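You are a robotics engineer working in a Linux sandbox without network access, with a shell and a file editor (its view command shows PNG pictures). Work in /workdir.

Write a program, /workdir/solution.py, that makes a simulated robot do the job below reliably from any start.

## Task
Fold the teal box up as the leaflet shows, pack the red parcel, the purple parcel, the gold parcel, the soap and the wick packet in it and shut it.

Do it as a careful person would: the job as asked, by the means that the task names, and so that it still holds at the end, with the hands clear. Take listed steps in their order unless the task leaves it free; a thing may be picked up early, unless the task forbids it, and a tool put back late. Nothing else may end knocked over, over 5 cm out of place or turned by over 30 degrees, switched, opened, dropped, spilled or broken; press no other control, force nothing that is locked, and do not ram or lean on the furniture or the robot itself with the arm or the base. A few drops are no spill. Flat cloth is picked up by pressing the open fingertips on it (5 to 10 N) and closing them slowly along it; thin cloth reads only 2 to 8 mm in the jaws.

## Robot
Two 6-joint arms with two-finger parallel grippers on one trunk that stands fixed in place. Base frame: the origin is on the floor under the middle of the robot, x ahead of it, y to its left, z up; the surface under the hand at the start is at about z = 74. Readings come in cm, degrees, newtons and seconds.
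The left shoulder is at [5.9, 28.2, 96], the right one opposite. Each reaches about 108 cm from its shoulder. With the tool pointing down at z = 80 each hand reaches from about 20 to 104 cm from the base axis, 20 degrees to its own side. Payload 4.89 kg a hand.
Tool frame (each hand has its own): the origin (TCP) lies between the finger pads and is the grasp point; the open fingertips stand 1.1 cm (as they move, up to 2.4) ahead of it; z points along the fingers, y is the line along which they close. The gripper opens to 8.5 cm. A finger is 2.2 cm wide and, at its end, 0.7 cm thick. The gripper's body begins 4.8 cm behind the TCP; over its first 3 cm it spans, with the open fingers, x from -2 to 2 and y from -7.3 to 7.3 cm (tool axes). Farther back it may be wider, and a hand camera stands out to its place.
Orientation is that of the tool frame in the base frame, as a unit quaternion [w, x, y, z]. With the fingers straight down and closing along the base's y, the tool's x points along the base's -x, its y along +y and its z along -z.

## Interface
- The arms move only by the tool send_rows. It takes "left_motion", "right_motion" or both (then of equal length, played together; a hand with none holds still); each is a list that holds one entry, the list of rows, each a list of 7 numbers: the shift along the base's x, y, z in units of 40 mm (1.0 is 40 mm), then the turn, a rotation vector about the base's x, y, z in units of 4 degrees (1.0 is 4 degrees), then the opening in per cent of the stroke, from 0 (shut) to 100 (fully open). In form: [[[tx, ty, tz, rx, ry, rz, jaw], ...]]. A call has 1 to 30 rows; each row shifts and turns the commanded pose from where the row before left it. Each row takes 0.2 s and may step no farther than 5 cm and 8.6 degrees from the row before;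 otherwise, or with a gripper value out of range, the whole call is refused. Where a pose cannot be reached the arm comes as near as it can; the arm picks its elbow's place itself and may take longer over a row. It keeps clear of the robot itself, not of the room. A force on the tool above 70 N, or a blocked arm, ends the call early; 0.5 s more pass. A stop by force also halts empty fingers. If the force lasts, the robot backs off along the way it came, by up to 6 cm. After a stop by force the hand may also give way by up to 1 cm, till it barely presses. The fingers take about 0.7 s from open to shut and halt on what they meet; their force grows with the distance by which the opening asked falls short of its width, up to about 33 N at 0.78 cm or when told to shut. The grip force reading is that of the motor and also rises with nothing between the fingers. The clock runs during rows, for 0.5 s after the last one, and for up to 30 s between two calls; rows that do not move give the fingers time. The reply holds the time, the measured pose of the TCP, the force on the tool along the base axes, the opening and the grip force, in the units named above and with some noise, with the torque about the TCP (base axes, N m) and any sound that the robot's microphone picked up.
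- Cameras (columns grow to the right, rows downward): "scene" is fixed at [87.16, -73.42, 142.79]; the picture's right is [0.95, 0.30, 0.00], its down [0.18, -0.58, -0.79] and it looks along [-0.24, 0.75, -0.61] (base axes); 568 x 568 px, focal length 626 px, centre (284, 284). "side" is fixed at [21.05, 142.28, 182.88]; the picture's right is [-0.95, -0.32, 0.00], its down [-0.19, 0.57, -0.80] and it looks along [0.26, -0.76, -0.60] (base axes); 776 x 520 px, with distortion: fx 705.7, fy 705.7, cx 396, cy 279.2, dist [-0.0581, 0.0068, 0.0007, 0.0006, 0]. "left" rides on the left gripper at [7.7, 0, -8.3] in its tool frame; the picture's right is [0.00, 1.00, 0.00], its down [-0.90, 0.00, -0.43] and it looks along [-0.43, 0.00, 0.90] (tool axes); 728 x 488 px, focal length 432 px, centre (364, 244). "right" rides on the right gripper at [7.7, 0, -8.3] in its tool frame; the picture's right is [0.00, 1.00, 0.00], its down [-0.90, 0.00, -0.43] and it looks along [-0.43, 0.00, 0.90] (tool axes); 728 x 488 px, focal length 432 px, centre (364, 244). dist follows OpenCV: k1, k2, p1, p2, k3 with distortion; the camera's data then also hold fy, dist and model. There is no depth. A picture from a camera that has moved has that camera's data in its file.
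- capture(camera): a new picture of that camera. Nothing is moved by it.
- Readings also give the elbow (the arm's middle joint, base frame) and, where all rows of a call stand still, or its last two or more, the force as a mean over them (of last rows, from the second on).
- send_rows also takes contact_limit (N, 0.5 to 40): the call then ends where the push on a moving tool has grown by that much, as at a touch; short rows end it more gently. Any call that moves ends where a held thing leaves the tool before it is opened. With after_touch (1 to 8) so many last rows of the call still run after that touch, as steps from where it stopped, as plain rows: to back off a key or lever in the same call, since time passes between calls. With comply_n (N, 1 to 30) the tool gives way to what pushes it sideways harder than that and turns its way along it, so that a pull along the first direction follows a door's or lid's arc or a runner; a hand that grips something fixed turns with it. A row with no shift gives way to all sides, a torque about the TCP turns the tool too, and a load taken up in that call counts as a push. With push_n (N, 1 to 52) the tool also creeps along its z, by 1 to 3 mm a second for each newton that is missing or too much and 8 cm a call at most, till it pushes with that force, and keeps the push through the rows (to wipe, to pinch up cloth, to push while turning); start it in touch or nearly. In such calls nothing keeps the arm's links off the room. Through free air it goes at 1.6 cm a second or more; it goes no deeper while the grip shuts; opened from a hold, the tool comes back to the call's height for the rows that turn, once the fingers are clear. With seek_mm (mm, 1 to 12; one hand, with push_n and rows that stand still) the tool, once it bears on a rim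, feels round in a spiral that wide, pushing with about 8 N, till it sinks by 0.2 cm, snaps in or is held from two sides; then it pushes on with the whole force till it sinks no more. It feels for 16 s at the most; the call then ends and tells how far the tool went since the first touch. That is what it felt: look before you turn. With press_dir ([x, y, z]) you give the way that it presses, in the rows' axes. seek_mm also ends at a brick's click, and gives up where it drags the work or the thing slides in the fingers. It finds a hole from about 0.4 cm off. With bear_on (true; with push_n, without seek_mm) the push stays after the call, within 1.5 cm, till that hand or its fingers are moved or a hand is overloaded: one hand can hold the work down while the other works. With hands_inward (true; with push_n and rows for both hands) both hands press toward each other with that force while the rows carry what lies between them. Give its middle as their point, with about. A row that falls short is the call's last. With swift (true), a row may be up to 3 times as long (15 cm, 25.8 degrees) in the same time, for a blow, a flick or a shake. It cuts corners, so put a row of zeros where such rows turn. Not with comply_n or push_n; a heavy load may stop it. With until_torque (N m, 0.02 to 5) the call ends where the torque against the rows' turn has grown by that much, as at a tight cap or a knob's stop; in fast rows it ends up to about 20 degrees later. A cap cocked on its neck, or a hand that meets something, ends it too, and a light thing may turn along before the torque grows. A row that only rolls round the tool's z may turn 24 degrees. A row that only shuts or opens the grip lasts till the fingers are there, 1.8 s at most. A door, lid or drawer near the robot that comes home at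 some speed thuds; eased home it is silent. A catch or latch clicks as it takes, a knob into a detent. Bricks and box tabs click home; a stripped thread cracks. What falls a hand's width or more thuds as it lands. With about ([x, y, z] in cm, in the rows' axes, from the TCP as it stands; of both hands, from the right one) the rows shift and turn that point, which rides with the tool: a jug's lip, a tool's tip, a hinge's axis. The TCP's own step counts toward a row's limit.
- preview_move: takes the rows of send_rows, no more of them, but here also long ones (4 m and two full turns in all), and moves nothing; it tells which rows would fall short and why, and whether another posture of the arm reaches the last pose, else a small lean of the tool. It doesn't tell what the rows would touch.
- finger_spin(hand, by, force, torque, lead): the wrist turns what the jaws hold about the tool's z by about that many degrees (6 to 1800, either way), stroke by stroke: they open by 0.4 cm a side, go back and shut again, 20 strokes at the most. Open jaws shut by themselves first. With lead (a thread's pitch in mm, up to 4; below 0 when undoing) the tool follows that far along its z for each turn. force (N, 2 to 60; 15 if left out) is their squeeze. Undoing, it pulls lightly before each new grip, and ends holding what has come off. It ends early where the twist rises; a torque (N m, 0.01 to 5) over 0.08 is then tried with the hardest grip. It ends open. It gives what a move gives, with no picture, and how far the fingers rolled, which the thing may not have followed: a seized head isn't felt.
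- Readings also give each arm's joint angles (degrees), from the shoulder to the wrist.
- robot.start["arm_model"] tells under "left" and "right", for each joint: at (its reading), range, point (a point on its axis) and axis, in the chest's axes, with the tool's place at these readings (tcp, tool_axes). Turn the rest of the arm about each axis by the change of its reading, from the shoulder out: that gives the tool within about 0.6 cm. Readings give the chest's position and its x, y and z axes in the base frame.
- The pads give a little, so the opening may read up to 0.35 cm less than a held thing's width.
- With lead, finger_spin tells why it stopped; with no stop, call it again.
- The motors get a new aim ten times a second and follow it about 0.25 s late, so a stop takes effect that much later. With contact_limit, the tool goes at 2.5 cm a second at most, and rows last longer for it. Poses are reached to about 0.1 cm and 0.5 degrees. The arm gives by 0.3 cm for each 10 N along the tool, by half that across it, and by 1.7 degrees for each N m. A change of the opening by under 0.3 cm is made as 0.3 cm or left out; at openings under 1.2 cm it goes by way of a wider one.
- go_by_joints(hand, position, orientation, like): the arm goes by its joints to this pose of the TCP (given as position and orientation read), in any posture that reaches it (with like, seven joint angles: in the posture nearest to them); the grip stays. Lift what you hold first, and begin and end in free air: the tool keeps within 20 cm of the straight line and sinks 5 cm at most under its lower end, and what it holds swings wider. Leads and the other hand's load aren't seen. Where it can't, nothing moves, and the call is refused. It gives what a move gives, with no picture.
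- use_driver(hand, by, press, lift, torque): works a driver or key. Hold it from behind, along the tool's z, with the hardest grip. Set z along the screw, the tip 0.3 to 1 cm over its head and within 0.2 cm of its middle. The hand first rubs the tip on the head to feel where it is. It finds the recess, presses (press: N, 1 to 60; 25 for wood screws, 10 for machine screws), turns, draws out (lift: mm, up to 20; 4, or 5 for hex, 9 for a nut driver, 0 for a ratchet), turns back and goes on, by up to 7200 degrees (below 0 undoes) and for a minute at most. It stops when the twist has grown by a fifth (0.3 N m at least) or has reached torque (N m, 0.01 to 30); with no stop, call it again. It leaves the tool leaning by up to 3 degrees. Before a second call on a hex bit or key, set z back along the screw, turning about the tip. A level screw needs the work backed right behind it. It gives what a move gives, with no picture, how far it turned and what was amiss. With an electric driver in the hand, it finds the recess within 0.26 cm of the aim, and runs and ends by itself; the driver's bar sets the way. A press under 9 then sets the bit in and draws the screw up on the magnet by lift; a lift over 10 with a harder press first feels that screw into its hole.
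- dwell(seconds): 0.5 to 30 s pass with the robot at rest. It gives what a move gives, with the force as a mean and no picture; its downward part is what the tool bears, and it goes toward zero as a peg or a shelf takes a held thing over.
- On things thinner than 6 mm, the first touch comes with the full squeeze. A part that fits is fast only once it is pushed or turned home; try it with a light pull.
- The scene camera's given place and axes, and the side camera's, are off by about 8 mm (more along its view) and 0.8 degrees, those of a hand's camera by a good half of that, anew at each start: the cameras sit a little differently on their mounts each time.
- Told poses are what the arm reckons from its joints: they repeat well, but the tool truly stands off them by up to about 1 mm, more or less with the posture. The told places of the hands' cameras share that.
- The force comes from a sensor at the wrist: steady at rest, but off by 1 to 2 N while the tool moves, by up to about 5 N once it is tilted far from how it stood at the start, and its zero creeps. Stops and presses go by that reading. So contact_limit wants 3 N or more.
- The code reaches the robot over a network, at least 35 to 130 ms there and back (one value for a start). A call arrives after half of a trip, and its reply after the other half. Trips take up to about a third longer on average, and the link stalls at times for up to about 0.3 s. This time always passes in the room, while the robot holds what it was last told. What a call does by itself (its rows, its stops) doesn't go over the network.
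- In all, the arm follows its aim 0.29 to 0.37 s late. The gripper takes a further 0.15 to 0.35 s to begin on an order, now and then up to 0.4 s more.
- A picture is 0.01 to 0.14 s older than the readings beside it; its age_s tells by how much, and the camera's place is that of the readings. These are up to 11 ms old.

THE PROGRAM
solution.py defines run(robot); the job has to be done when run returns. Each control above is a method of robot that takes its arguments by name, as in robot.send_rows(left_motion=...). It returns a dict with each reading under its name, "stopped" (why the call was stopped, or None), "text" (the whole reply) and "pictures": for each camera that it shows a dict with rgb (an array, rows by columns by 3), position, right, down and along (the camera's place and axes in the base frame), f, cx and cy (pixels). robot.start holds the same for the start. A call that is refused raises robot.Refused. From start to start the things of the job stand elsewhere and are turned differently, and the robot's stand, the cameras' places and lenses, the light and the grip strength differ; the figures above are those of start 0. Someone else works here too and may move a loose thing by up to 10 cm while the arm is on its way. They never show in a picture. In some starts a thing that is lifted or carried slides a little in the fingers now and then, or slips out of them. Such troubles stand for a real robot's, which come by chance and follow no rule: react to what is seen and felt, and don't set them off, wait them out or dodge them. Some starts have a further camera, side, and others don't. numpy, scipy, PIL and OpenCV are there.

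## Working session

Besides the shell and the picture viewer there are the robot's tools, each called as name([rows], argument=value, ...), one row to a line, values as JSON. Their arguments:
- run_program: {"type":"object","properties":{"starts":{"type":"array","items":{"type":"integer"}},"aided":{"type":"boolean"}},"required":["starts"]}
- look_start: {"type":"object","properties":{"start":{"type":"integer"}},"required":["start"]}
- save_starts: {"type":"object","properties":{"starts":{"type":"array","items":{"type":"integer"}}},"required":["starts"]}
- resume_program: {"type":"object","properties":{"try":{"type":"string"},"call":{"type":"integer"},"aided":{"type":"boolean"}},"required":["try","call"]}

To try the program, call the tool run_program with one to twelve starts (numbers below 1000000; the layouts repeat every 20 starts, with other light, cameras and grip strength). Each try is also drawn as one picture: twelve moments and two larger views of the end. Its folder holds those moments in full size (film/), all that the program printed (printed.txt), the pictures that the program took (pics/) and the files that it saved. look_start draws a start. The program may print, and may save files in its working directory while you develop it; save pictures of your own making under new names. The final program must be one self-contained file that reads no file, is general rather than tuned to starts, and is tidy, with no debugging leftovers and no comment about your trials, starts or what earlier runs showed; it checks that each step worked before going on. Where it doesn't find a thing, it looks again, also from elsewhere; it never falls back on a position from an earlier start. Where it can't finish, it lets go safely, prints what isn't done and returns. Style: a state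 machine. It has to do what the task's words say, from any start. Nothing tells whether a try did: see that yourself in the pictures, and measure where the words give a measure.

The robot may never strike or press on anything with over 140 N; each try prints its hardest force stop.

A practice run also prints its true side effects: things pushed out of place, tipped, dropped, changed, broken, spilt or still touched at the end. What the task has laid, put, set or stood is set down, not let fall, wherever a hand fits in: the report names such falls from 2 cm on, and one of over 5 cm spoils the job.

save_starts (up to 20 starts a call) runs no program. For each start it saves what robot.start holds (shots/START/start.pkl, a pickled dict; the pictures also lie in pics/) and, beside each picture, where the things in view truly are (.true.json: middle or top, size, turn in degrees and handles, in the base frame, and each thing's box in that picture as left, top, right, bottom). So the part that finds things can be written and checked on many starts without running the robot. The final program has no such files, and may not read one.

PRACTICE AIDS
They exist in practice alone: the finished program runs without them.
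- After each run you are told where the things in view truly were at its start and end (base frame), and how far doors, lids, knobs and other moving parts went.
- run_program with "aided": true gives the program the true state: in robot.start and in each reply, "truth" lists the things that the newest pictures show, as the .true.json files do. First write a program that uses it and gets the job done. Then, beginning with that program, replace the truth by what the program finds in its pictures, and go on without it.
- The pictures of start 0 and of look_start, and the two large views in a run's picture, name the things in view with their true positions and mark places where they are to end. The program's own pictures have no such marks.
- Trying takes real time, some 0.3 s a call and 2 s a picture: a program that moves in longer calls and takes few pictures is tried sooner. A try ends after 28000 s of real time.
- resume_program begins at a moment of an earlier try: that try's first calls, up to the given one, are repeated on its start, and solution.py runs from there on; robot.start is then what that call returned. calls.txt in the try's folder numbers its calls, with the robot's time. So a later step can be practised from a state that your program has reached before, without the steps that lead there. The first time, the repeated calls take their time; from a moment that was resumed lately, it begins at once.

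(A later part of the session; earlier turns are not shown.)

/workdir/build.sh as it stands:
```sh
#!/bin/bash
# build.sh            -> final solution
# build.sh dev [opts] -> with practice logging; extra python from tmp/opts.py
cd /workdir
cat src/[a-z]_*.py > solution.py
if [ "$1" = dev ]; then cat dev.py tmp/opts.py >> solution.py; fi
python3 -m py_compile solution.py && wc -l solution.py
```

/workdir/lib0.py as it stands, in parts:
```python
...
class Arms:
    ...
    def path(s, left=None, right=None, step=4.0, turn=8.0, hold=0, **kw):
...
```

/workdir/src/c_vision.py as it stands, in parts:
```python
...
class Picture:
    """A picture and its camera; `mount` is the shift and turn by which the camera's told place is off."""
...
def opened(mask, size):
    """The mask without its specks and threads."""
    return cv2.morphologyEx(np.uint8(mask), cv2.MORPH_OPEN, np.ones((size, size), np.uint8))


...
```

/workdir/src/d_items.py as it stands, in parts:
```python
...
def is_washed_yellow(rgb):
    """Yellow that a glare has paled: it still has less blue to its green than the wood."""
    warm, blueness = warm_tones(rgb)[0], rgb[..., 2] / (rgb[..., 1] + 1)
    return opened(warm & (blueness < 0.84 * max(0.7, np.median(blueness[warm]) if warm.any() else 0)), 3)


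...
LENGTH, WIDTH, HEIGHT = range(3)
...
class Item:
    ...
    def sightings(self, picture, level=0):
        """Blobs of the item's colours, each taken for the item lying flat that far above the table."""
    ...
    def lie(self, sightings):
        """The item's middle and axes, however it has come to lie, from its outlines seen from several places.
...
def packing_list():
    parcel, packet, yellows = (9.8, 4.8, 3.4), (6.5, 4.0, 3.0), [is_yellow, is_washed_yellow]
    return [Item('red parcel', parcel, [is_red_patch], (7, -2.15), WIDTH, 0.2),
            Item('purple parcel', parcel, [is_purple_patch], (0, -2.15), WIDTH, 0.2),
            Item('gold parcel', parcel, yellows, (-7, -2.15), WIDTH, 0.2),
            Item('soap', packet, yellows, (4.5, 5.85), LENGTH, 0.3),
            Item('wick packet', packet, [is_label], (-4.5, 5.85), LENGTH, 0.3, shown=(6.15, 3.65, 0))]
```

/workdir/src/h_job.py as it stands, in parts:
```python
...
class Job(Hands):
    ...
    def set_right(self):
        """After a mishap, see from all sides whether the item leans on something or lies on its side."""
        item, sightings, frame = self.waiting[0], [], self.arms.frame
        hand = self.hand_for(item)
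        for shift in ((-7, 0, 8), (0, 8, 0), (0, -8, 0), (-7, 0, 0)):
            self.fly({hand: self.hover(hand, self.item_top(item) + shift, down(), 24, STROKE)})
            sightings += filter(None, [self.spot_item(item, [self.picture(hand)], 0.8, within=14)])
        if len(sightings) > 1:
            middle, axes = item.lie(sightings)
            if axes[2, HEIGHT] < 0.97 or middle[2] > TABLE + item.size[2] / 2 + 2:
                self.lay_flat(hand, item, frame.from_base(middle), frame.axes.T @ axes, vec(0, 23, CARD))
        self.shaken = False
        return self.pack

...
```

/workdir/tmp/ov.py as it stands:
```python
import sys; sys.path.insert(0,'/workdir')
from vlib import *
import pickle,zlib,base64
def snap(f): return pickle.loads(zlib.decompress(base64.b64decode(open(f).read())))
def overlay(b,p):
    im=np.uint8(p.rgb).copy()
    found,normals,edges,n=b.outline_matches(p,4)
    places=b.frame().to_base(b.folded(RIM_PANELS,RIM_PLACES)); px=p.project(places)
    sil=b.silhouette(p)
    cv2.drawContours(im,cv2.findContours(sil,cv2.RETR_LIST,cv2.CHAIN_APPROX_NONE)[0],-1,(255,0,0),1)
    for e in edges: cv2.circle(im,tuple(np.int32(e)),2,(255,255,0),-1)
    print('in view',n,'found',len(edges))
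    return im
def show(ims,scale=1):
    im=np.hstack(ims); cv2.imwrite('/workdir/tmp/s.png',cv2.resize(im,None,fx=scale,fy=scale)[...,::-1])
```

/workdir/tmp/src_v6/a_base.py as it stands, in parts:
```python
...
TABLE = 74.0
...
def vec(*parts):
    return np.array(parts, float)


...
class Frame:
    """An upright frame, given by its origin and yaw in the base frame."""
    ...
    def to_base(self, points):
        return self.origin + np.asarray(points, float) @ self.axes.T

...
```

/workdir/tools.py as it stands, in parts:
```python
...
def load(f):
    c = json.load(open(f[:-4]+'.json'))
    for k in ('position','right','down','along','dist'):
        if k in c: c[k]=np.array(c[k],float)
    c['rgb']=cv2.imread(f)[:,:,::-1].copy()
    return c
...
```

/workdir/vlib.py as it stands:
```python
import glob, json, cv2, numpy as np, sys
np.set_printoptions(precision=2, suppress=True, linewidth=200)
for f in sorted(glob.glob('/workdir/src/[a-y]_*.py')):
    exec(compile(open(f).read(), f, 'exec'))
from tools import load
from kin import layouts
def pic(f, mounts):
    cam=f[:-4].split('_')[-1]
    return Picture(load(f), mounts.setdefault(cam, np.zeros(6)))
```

```bash
cd /workdir && cat tmp/lie.py | head -50; grep -h " lie n" runs/0{67,69,70,76,77,84}*/printed.txt | sed 's/.*\(<seri[0-9]*>\)/\1/' | cut -c1-150; ls runs/069_start153 | head -40 | tr '\n' ' '; head -3 runs/069_start153/calls.txt; ls runs/069_start153/pics | head -14 | tr '\n' ' '
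```

```text
import sys; sys.path.insert(0,'/workdir/tmp')
from ov import *
import glob,time,os
for run in sys.argv[1:]:
    run=glob.glob(f'runs/{run}*')[0]
    names={int(f.split('/')[-1][:3]):f for f in glob.glob(f'{run}/pics/*.png') if 'scene' not in f and 'side' not in f}
    for sf in sorted(glob.glob(f'{run}/snap_*.txt')):
        d=snap(sf)
        if d['state']!='set_right': continue
        fr=Frame((d['box']['x'],d['box']['y'],TABLE),d['box']['yaw']); L=packing_list()
        k=[i.name for i in L].index(d['waiting'][0]); it=L[k]
        yield_=None
        # the first four hand pictures taken after this call
        calls=[l.split() for l in open(f'{run}/calls.txt')]
        d['sf']=sf
        print(sf.split('/')[-1],d['n'],it.name)
<seri211>  lie n4 [ 0.5 -3.9  4.5] tilt 30 [-0.5   0.03  0.87] err[-0.04 -0.09 -0.34] t28
<seri272>  lie n4 [ 0.  -4.   2.6] tilt 12 [ 0.01 -0.21  0.98] err[-0.15 -0.01 -0.61] t0
<seri329>  lie n3 [-8.8 37.4  2.7] tilt 7 [ 0.08 -0.1   0.99] err[ 0.09 -0.02 -0.66] t1
<seri148>  lie n4 [ -2.6 -14.6   3.9] tilt 34 [0.56 0.02 0.83] err[-0.21  0.07  0.36] t35
<seri205>  lie n4 [ -2.6 -14.8   3.8] tilt 33 [0.55 0.02 0.84] err[-0.22  0.07  0.4 ] t34
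<seri280>  lie n4 [  2.9 -13.6   4.1] tilt 39 [0.63 0.02 0.77] err[-0.35  0.01  0.45] t40
<seri337>  lie n4 [  2.9 -14.    3.9] tilt 37 [0.6  0.01 0.8 ] err[-0.37 -0.01  0.46] t38
<seri395>  lie n4 [-3.5 12.9  2.9] tilt 71 [-0.06  0.94  0.33] err[-0.63 -0.22 -0.11] t90
<seri419>  lie n4 [-2.5 13.1  4.2] tilt 77 [0.57 0.79 0.23] err[-0.33  0.23 -1.38] t90
<seri441>  lie n4 [-1.6 13.5  4.1] tilt 76 [0.57 0.78 0.25] err[-0.32  0.22 -1.34] t90
<seri486>  lie n4 [-1.2 22.9  2.7] tilt 49 [-0.03  0.75  0.66] err[-0.2  -0.13 -0.78] t0
<seri148>  lie n4 [ -1.  -13.5   4.8] tilt 38 [0.56 0.24 0.79] err[ 0.03 -0.03 -0.1 ] t37
<seri167>  lie n4 [  2.8 -20.3   2.1] tilt 2 [-0.01 -0.03  1.  ] err[ 0.07 -0.03 -0.42] t0
<seri210>  lie n4 [ -0.5 -14.8   4.6] tilt 33 [0.5  0.21 0.84] err[ 0.09 -0.03 -0.33] t32
<seri268>  lie n4 [-3.5  8.3  3. ] tilt 45 [0.01 0.71 0.71] err[-0.15  0.02  0.06] t35
<seri284>  lie n4 [-3.8  8.3  3.3] tilt 42 [0.03 0.67 0.74] err[ 0.08 -0.   -0.25] t35
<seri348>  lie n4 [  0.7 -12.9   2.8] tilt 86 [-0.13 -0.99  0.06] err[ 0.26 -0.03 -0.85] t90
<seri373>  lie n4 [-0.3 22.4  2.1] tilt 2 [ 0.04 -0.    1.  ] err[ 0.07  0.01 -0.28] t0
<seri280>  lie n4 [-4.6  6.2  2. ] tilt 2 [-0.    0.03  1.  ] err[ 0.12 -0.1  -0.22] t0
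<seri184>  lie n4 [-14.   33.8   2.4] tilt 2 [-0.02  0.02  1.  ] err[ 0.24 -0.09 -0.42] t0
<seri164>  lie n4 [ -4.7 -26.2   1.9] tilt 1 [-0.02 -0.    1.  ] err[ 0.08  0.02 -0.21] t0
<seri271>  lie n3 [  5.8 -27.2   2.6] tilt 49 [-0.35 -0.66  0.66] err[ 0.41 -0.13 -1.09] t0
<seri290>  lie n3 [  5.9 -27.2   2.2] tilt 49 [-0.37 -0.66  0.66] err[ 0.32 -0.09 -0.74] t0
<seri311>  lie n3 [  6.6 -27.5   2.4] tilt 49 [-0.38 -0.65  0.65] err[ 0.41 -0.13 -0.92] t0
<seri330>  lie n3 [  6.8 -27.6   2. ] tilt 48 [-0.34  0.66  0.66] err[ 0.22 -0.19 -0.49] t0
<seri173>  lie n4 [ -1.4 -29.8   2.3] tilt 5 [-0.    0.09  1.  ] err[ 0.14 -0.03 -0.63] t0
calls.txt film film.png pics printed.txt snap_130.txt snap_145.txt snap_148.txt snap_169.txt snap_172.txt snap_181.txt snap_202.txt snap_205.txt snap_224.txt snap_227.txt snap_236.txt snap_260.txt snap_263.txt snap_277.txt snap_280.txt snap_301.txt snap_304.txt snap_313.txt snap_334.txt snap_337.txt snap_355.txt snap_369.txt snap_372.txt snap_375.txt snap_378.txt snap_392.txt snap_395.txt snap_416.txt snap_419.txt snap_438.txt snap_441.txt snap_459.txt snap_483.txt snap_486.txt solution.py 1 2.4 s send_rows
2 2.5 s capture
3 2.7 s capture
168_left.json 168_left.png 172_right.json 172_right.png 174_right.json 174_right.png 180_right.json 180_right.png 181_scene.json 181_scene.png 182_scene.json 182_scene.png 187_right.json 187_right.png 
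```

```bash
cd /workdir && cat > tmp/reglie.py <<'EOF'
"""lie() on all stored set_right moments"""
import sys; sys.path.insert(0,'/workdir/tmp')
from ov import *
import re, os, vlib
from multiprocessing import Pool
if os.environ.get('X'): exec(open(os.environ['X']).read(), vars(vlib))
cases=[]
for run in sorted(glob.glob('runs/0*')+glob.glob('runs/1*')):
    txt=open(run+'/printed.txt').read() if os.path.exists(run+'/printed.txt') else ''
    if ' lie n' not in txt: continue
    caps=[int(l.split()[0]) for l in open(run+'/calls.txt') if 'capture' in l]
    fs=sorted((f for f in glob.glob(run+'/pics/*.png') if '/000_' not in f),key=lambda f:int(f.split('/')[-1].split('_')[0]))
    caps=caps[-len(fs):]
    for n,est,err,t in re.findall(r'<seri(\d+)>(?:(?!<seri).)*? lie n\d \[([^\]]*)\].*?err\[([^\]]*)\] t(\d+)',txt,re.S):
        d=snap(f'{run}/snap_{n}.txt')
        mine=[f for f,c in zip(fs,caps) if c>int(n) and 'scene' not in f][:4]
        fr=Frame((d['box']['x'],d['box']['y'],TABLE),d['box']['yaw'])
        cases.append((run[5:],n,mine,d,fr.to_base(vec(*map(float,est.split())))+vec(*map(float,err.split())),int(t)))
def one(c):
    run,n,mine,d,true,t=c; L=vlib.packing_list()
    for i,(p,y) in zip(L,d['items']): i.place,i.yaw=p,y
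    it=next(i for i in L if i.name==d['waiting'][0]); S=[]
    twins=[o.place for o in L if o is not it and o.colours==it.colours]
    for f in mine:
        p=Picture(load(f),d['mounts'][f[:-4].split('_')[-1]])
        s=[s for s in it.sightings(p) if s.misfit<0.8 and all(math.dist(s.place,w)>3.5 for w in twins) and math.dist(s.place,it.place)<14]
        if s: b=min(s,key=lambda s:s.misfit); S.append(b); it.place,it.yaw=b.place,b.yaw
    m,ax=it.lie(S); tilt=math.degrees(math.acos(min(1,ax[2,2])))
    return f"{run} {n} {it.name[:4]} mis{np.round([s.misfit for s in S],2)} tilt {tilt:.0f} true {t} err{true-m} {getattr(it,'note','')} {'<<<<' if abs(tilt-t)>12 else ''}"
with Pool(2) as P: print(*P.map(one,cases),sep='\n')
EOF
python3 tmp/reglie.py
```

```text
067_start153 211 purp mis[0.14 0.16 0.16 0.22] tilt 29 true 28 err[-0.02 -0.04 -0.41]  
067_start153 272 purp mis[0.08 0.08 0.05 0.17] tilt 2 true 0 err[ 0.01  0.02 -0.56]  
067_start153 329 gold mis[0.06 0.1  0.06] tilt 8 true 1 err[ 0.18  0.08 -0.78]  
069_start153 148 red  mis[0.25 0.25 0.18 0.25] tilt 34 true 35 err[-0.05 -0.09 -0.05]  
069_start153 205 red  mis[0.19 0.22 0.18 0.24] tilt 33 true 34 err[-0.03 -0.04 -0.03]  
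069_start153 280 purp mis[0.31 0.32 0.19 0.28] tilt 39 true 40 err[-0.17 -0.09  0.13]  
069_start153 337 purp mis[0.23 0.27 0.18 0.25] tilt 37 true 38 err[-0.22 -0.1   0.02]  
069_start153 395 gold mis[0.6  0.26 0.46 0.5 ] tilt 82 true 90 err[ 0.13  0.12 -0.36]  
069_start153 419 gold mis[0.43 0.27 0.45 0.51] tilt 85 true 90 err[ 0.13  0.14 -0.42]  
069_start153 441 gold mis[0.48 0.31 0.5  0.54] tilt 80 true 90 err[ 0.29  0.11 -0.48]  
069_start153 486 gold mis[0.16 0.06 0.13 0.19] tilt 2 true 0 err[ 0.03  0.04 -0.31]  
070_start153 148 red  mis[0.25 0.33 0.18 0.27] tilt 38 true 37 err[-0.   -0.01 -0.1 ]  
070_start153 167 red  mis[0.05 0.06 0.07 0.05] tilt 2 true 0 err[ 0.09  0.01 -0.44]  
070_start153 210 purp mis[0.21 0.26 0.19 0.23] tilt 33 true 32 err[ 0.06  0.01 -0.36]  
070_start153 268 gold mis[0.21 0.14 0.22 0.19] tilt 43 true 35 err[ 0.17 -0.   -0.37]  
070_start153 284 gold mis[0.13 0.14 0.22 0.2 ] tilt 42 true 35 err[ 0.07 -0.01 -0.31]  
070_start153 348 soap mis[0.16 0.19 0.11 0.15] tilt 87 true 90 err[ 0.25  0.02 -1.11]  
070_start153 373 soap mis[0.02 0.02 0.03 0.02] tilt 4 true 0 err[ 0.15 -0.   -0.47]  
076_start167 280 wick mis[0.08 0.03 0.02 0.02] tilt 1 true 0 err[ 0.12 -0.13 -0.23]  
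077_start165 184 gold mis[0.03 0.05 0.05 0.03] tilt 9 true 0 err[ 0.34 -0.13 -0.69]  
084_start182 164 red  mis[0.04 0.11 0.05 0.04] tilt 1 true 0 err[ 0.12 -0.01 -0.22]  
084_start182 271 soap mis[0.04 0.02 0.03 0.03] tilt 17 true 0 err[ 0.25  0.13 -0.71]  <<<<
084_start182 290 soap mis[0.04 0.02 0.02 0.03] tilt 16 true 0 err[ 0.26  0.17 -0.75]  <<<<
084_start182 311 soap mis[0.03 0.02 0.03 0.02] tilt 23 true 0 err[ 0.3   0.18 -0.84]  <<<<
084_start182 330 soap mis[0.03 0.02 0.03 0.03] tilt 24 true 0 err[ 0.23  0.07 -0.96]  <<<<
084_start197 173 purp mis[0.08 0.07 0.06 0.07] tilt 5 true 0 err[ 0.18 -0.06 -0.66]  
```

```bash
cd /workdir && python3 - <<'EOF'
p='src/h_job.py'
s=open(p).read()
s=s.replace('''            if axes[2, HEIGHT] < 0.97 or middle[2] > TABLE + item.size[2] / 2 + 2:
''','''            looks_flat = np.median([sighting.misfit for sighting in sightings]) < 0.1 or axes[2, HEIGHT] > 0.97
            if not looks_flat or middle[2] > TABLE + item.size[2] / 2 + 2:
''')
open(p,'w').write(s)
EOF
echo "MAX_FAIL=4" > tmp/opts.py; ./build.sh dev; awk 'length>120' src/*.py; python3 tmp/reg.py 014; for g in "1.06 0.93 1.12" "0.94 1.07 1.12" "1 1 0.7"; do python3 tmp/reg.py 23 $g; done
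```

```text
1646 solution.py
red  | survey n76 miss0 p90 0.08 wrong0 bad9.00 | far n68 miss1 p90 0.06 wrong1 bad0.04 | near n68 miss1 p90 0.07 wrong1 bad0.05 | slot n68 miss0 p90 0.06 wrong0 bad9.00
purp | survey n76 miss0 p90 0.10 wrong0 bad0.89 | far n65 miss2 p90 0.05 wrong2 bad0.07 | near n65 miss2 p90 0.10 wrong2 bad0.09 | slot n65 miss0 p90 0.06 wrong0 bad9.00
wick | survey n76 miss5 p90 0.14 wrong0 bad0.44 | far n66 miss0 p90 0.03 wrong0 bad9.00 | near n66 miss0 p90 0.03 wrong0 bad9.00 | slot n67 miss0 p90 0.12 wrong0 bad9.00
gold | survey n76 miss0 p90 0.05 wrong0 bad0.05 | far n66 miss0 p90 0.04 wrong0 bad9.00 | near n66 miss0 p90 0.05 wrong0 bad9.00 | slot n66 miss0 p90 0.06 wrong0 bad0.94
soap | survey n76 miss0 p90 0.03 wrong0 bad0.07 | far n75 miss3 p90 0.04 wrong2 bad0.02 | near n71 miss4 p90 0.04 wrong3 bad0.03 | slot n69 miss0 p90 0.07 wrong0 bad9.00
gold | survey n76 miss0 p90 0.06 wrong0 bad0.63 | far n66 miss0 p90 0.04 wrong0 bad9.00 | near n66 miss0 p90 0.05 wrong0 bad9.00 | slot n66 miss0 p90 0.07 wrong0 bad9.00
soap | survey n76 miss0 p90 0.03 wrong0 bad0.25 | far n75 miss2 p90 0.03 wrong2 bad0.02 | near n71 miss2 p90 0.04 wrong2 bad0.03 | slot n69 miss0 p90 0.08 wrong0 bad9.00
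gold | survey n76 miss0 p90 0.05 wrong0 bad0.62 | far n66 miss0 p90 0.04 wrong0 bad9.00 | near n66 miss0 p90 0.05 wrong0 bad9.00 | slot n66 miss0 p90 0.07 wrong0 bad9.00
soap | survey n76 miss0 p90 0.03 wrong0 bad0.25 | far n75 miss2 p90 0.03 wrong2 bad0.03 | near n71 miss2 p90 0.04 wrong2 bad0.03 | slot n69 miss0 p90 0.09 wrong0 bad9.00
```

```bash
cd /workdir && S=1 python3 tmp/reg.py 23 1.06 0.93 1.12 | cut -c1-130 | tail -22
```

```text
runs/060_start100/pics/009_left.png soap 0.27 [56.16 43.52 74.  ]
runs/060_start100/pics/009_left.png soap 0.27 [56.05 43.46 74.  ]
runs/063_start122/pics/233_right.png soap 9 [ 73.76 -52.67  74.  ]
runs/063_start124/pics/241_right.png soap 9 [ 76.87 -26.76  74.  ]
runs/063_start124/pics/243_right.png soap 9 [ 76.87 -26.76  74.  ]
runs/064_start140/pics/009_left.png soap 0.29 [55.64 43.03 74.  ]
runs/064_start140/pics/009_left.png soap 0.29 [55.59 42.99 74.  ]
runs/064_start149/pics/003_right.png gold parcel 0.05 [ 62.41 -32.93  74.  ]
runs/064_start149/pics/236_right.png soap 9 [ 53.42 -29.26  74.  ]
runs/064_start149/pics/238_right.png soap 9 [ 53.42 -29.26  74.  ]
runs/065_start142/pics/007_right.png soap 0.07 [ 78.97 -59.82  74.  ]
runs/065_start155/pics/002_left.png soap 0.43 [80.57 31.55 74.  ]
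runs/065_start155/pics/002_left.png soap 0.41 [80.49 31.55 74.  ]
runs/065_start156/pics/007_right.png soap 0.23 [ 52.24 -58.81  74.  ]
runs/071_start160/pics/009_left.png soap 0.28 [55.97 43.12 74.  ]
runs/071_start160/pics/009_left.png soap 0.28 [55.94 43.12 74.  ]
runs/077_start165/pics/007_right.png soap 0.28 [ 92.84 -31.87  74.  ]
runs/084_start179/pics/009_left.png soap 0.43 [53.66 23.55 74.  ]
runs/084_start180/pics/009_left.png soap 0.3 [55.25 42.56 74.  ]
runs/084_start180/pics/009_left.png soap 0.29 [55.21 42.54 74.  ]
runs/084_start182/pics/274_right.png soap 9 [ 73.8 -52.6  74. ]
runs/084_start182/pics/282_right.png soap 9 [ 73.8 -52.6  74. ]
```

View /workdir/tmp/s.png

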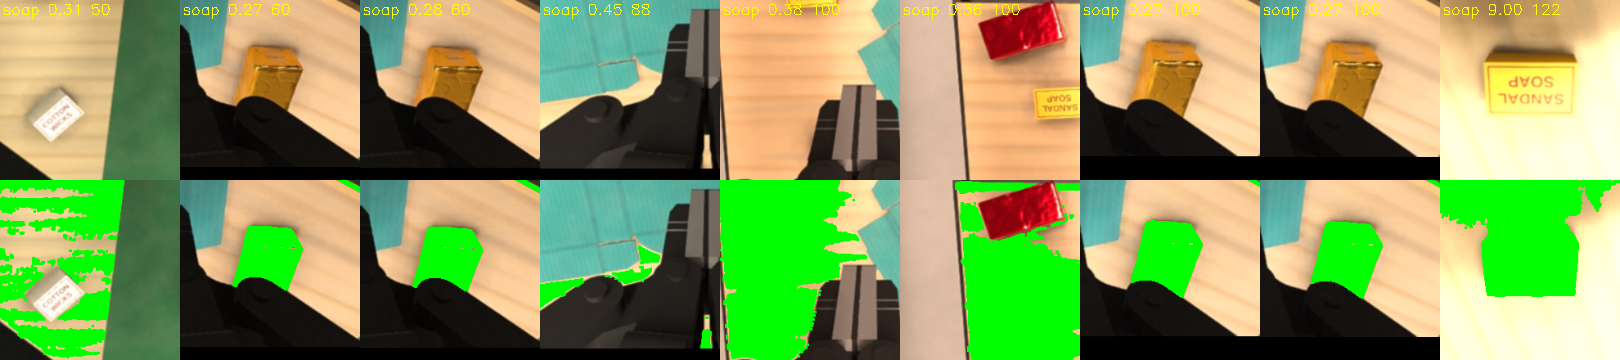

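```bash
cd /workdir && python3 - <<'EOF'
p='src/d_items.py'
s=open(p).read()
s=s.replace("    return opened(warm & (blueness < 0.84 * max(0.7, np.median(blueness[warm]) if warm.any() else 0)), 3)","    wood = max(0.7, np.percentile(blueness[warm], 25) if warm.any() else 0)\n    return opened(warm & (blueness < 0.86 * wood), 3)")
open(p,'w').write(s)
EOF
for g in "1 1 1" "1.06 0.93 1.12" "1.03 0.96 1.06" "0.94 1.07 1.12"; do python3 tmp/reg.py 23 $g; done; python3 tmp/reglie.py | tail -6
```

```text
gold | survey n76 miss0 p90 0.05 wrong0 bad0.62 | far n66 miss0 p90 0.04 wrong0 bad9.00 | near n66 miss0 p90 0.05 wrong0 bad9.00 | slot n66 miss0 p90 0.07 wrong0 bad9.00
soap | survey n76 miss0 p90 0.03 wrong0 bad0.25 | far n75 miss2 p90 0.03 wrong2 bad0.02 | near n71 miss2 p90 0.04 wrong2 bad0.03 | slot n69 miss0 p90 0.09 wrong0 bad9.00
gold | survey n76 miss0 p90 0.05 wrong0 bad0.05 | far n66 miss0 p90 0.04 wrong0 bad9.00 | near n66 miss0 p90 0.05 wrong0 bad9.00 | slot n66 miss0 p90 0.06 wrong0 bad0.94
soap | survey n76 miss0 p90 0.03 wrong0 bad0.27 | far n75 miss2 p90 0.04 wrong2 bad0.02 | near n71 miss2 p90 0.04 wrong2 bad0.03 | slot n69 miss0 p90 0.07 wrong0 bad9.00
gold | survey n76 miss0 p90 0.05 wrong0 bad0.23 | far n66 miss0 p90 0.04 wrong0 bad9.00 | near n66 miss0 p90 0.05 wrong0 bad9.00 | slot n66 miss0 p90 0.07 wrong0 bad2.50
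soap | survey n76 miss0 p90 0.03 wrong0 bad0.25 | far n75 miss2 p90 0.03 wrong2 bad0.02 | near n71 miss2 p90 0.04 wrong2 bad0.03 | slot n69 miss0 p90 0.08 wrong0 bad9.00
gold | survey n76 miss0 p90 0.05 wrong0 bad0.63 | far n66 miss0 p90 0.04 wrong0 bad9.00 | near n66 miss0 p90 0.05 wrong0 bad9.00 | slot n66 miss0 p90 0.07 wrong0 bad9.00
soap | survey n76 miss0 p90 0.03 wrong0 bad0.25 | far n75 miss2 p90 0.03 wrong2 bad0.03 | near n71 miss2 p90 0.04 wrong2 bad0.03 | slot n69 miss0 p90 0.08 wrong0 bad9.00
084_start182 164 red  mis[0.04 0.11 0.05 0.04] tilt 1 true 0 err[ 0.12 -0.01 -0.22]  
084_start182 271 soap mis[0.03 0.02 0.02 0.03] tilt 16 true 0 err[ 0.23  0.13 -0.67]  <<<<
084_start182 290 soap mis[0.05 0.02 0.03 0.03] tilt 4 true 0 err[ 0.29  0.16 -0.86]  
084_start182 311 soap mis[0.03 0.02 0.02 0.02] tilt 16 true 0 err[ 0.25  0.15 -0.68]  <<<<
084_start182 330 soap mis[0.03 0.02 0.03 0.03] tilt 24 true 0 err[ 0.21  0.08 -0.89]  <<<<
084_start197 173 purp mis[0.08 0.07 0.06 0.07] tilt 5 true 0 err[ 0.18 -0.06 -0.66]  
```

```bash
cd /workdir && ./build.sh dev && cp -r src tmp/src_v7
```

```text
1647 solution.py
```

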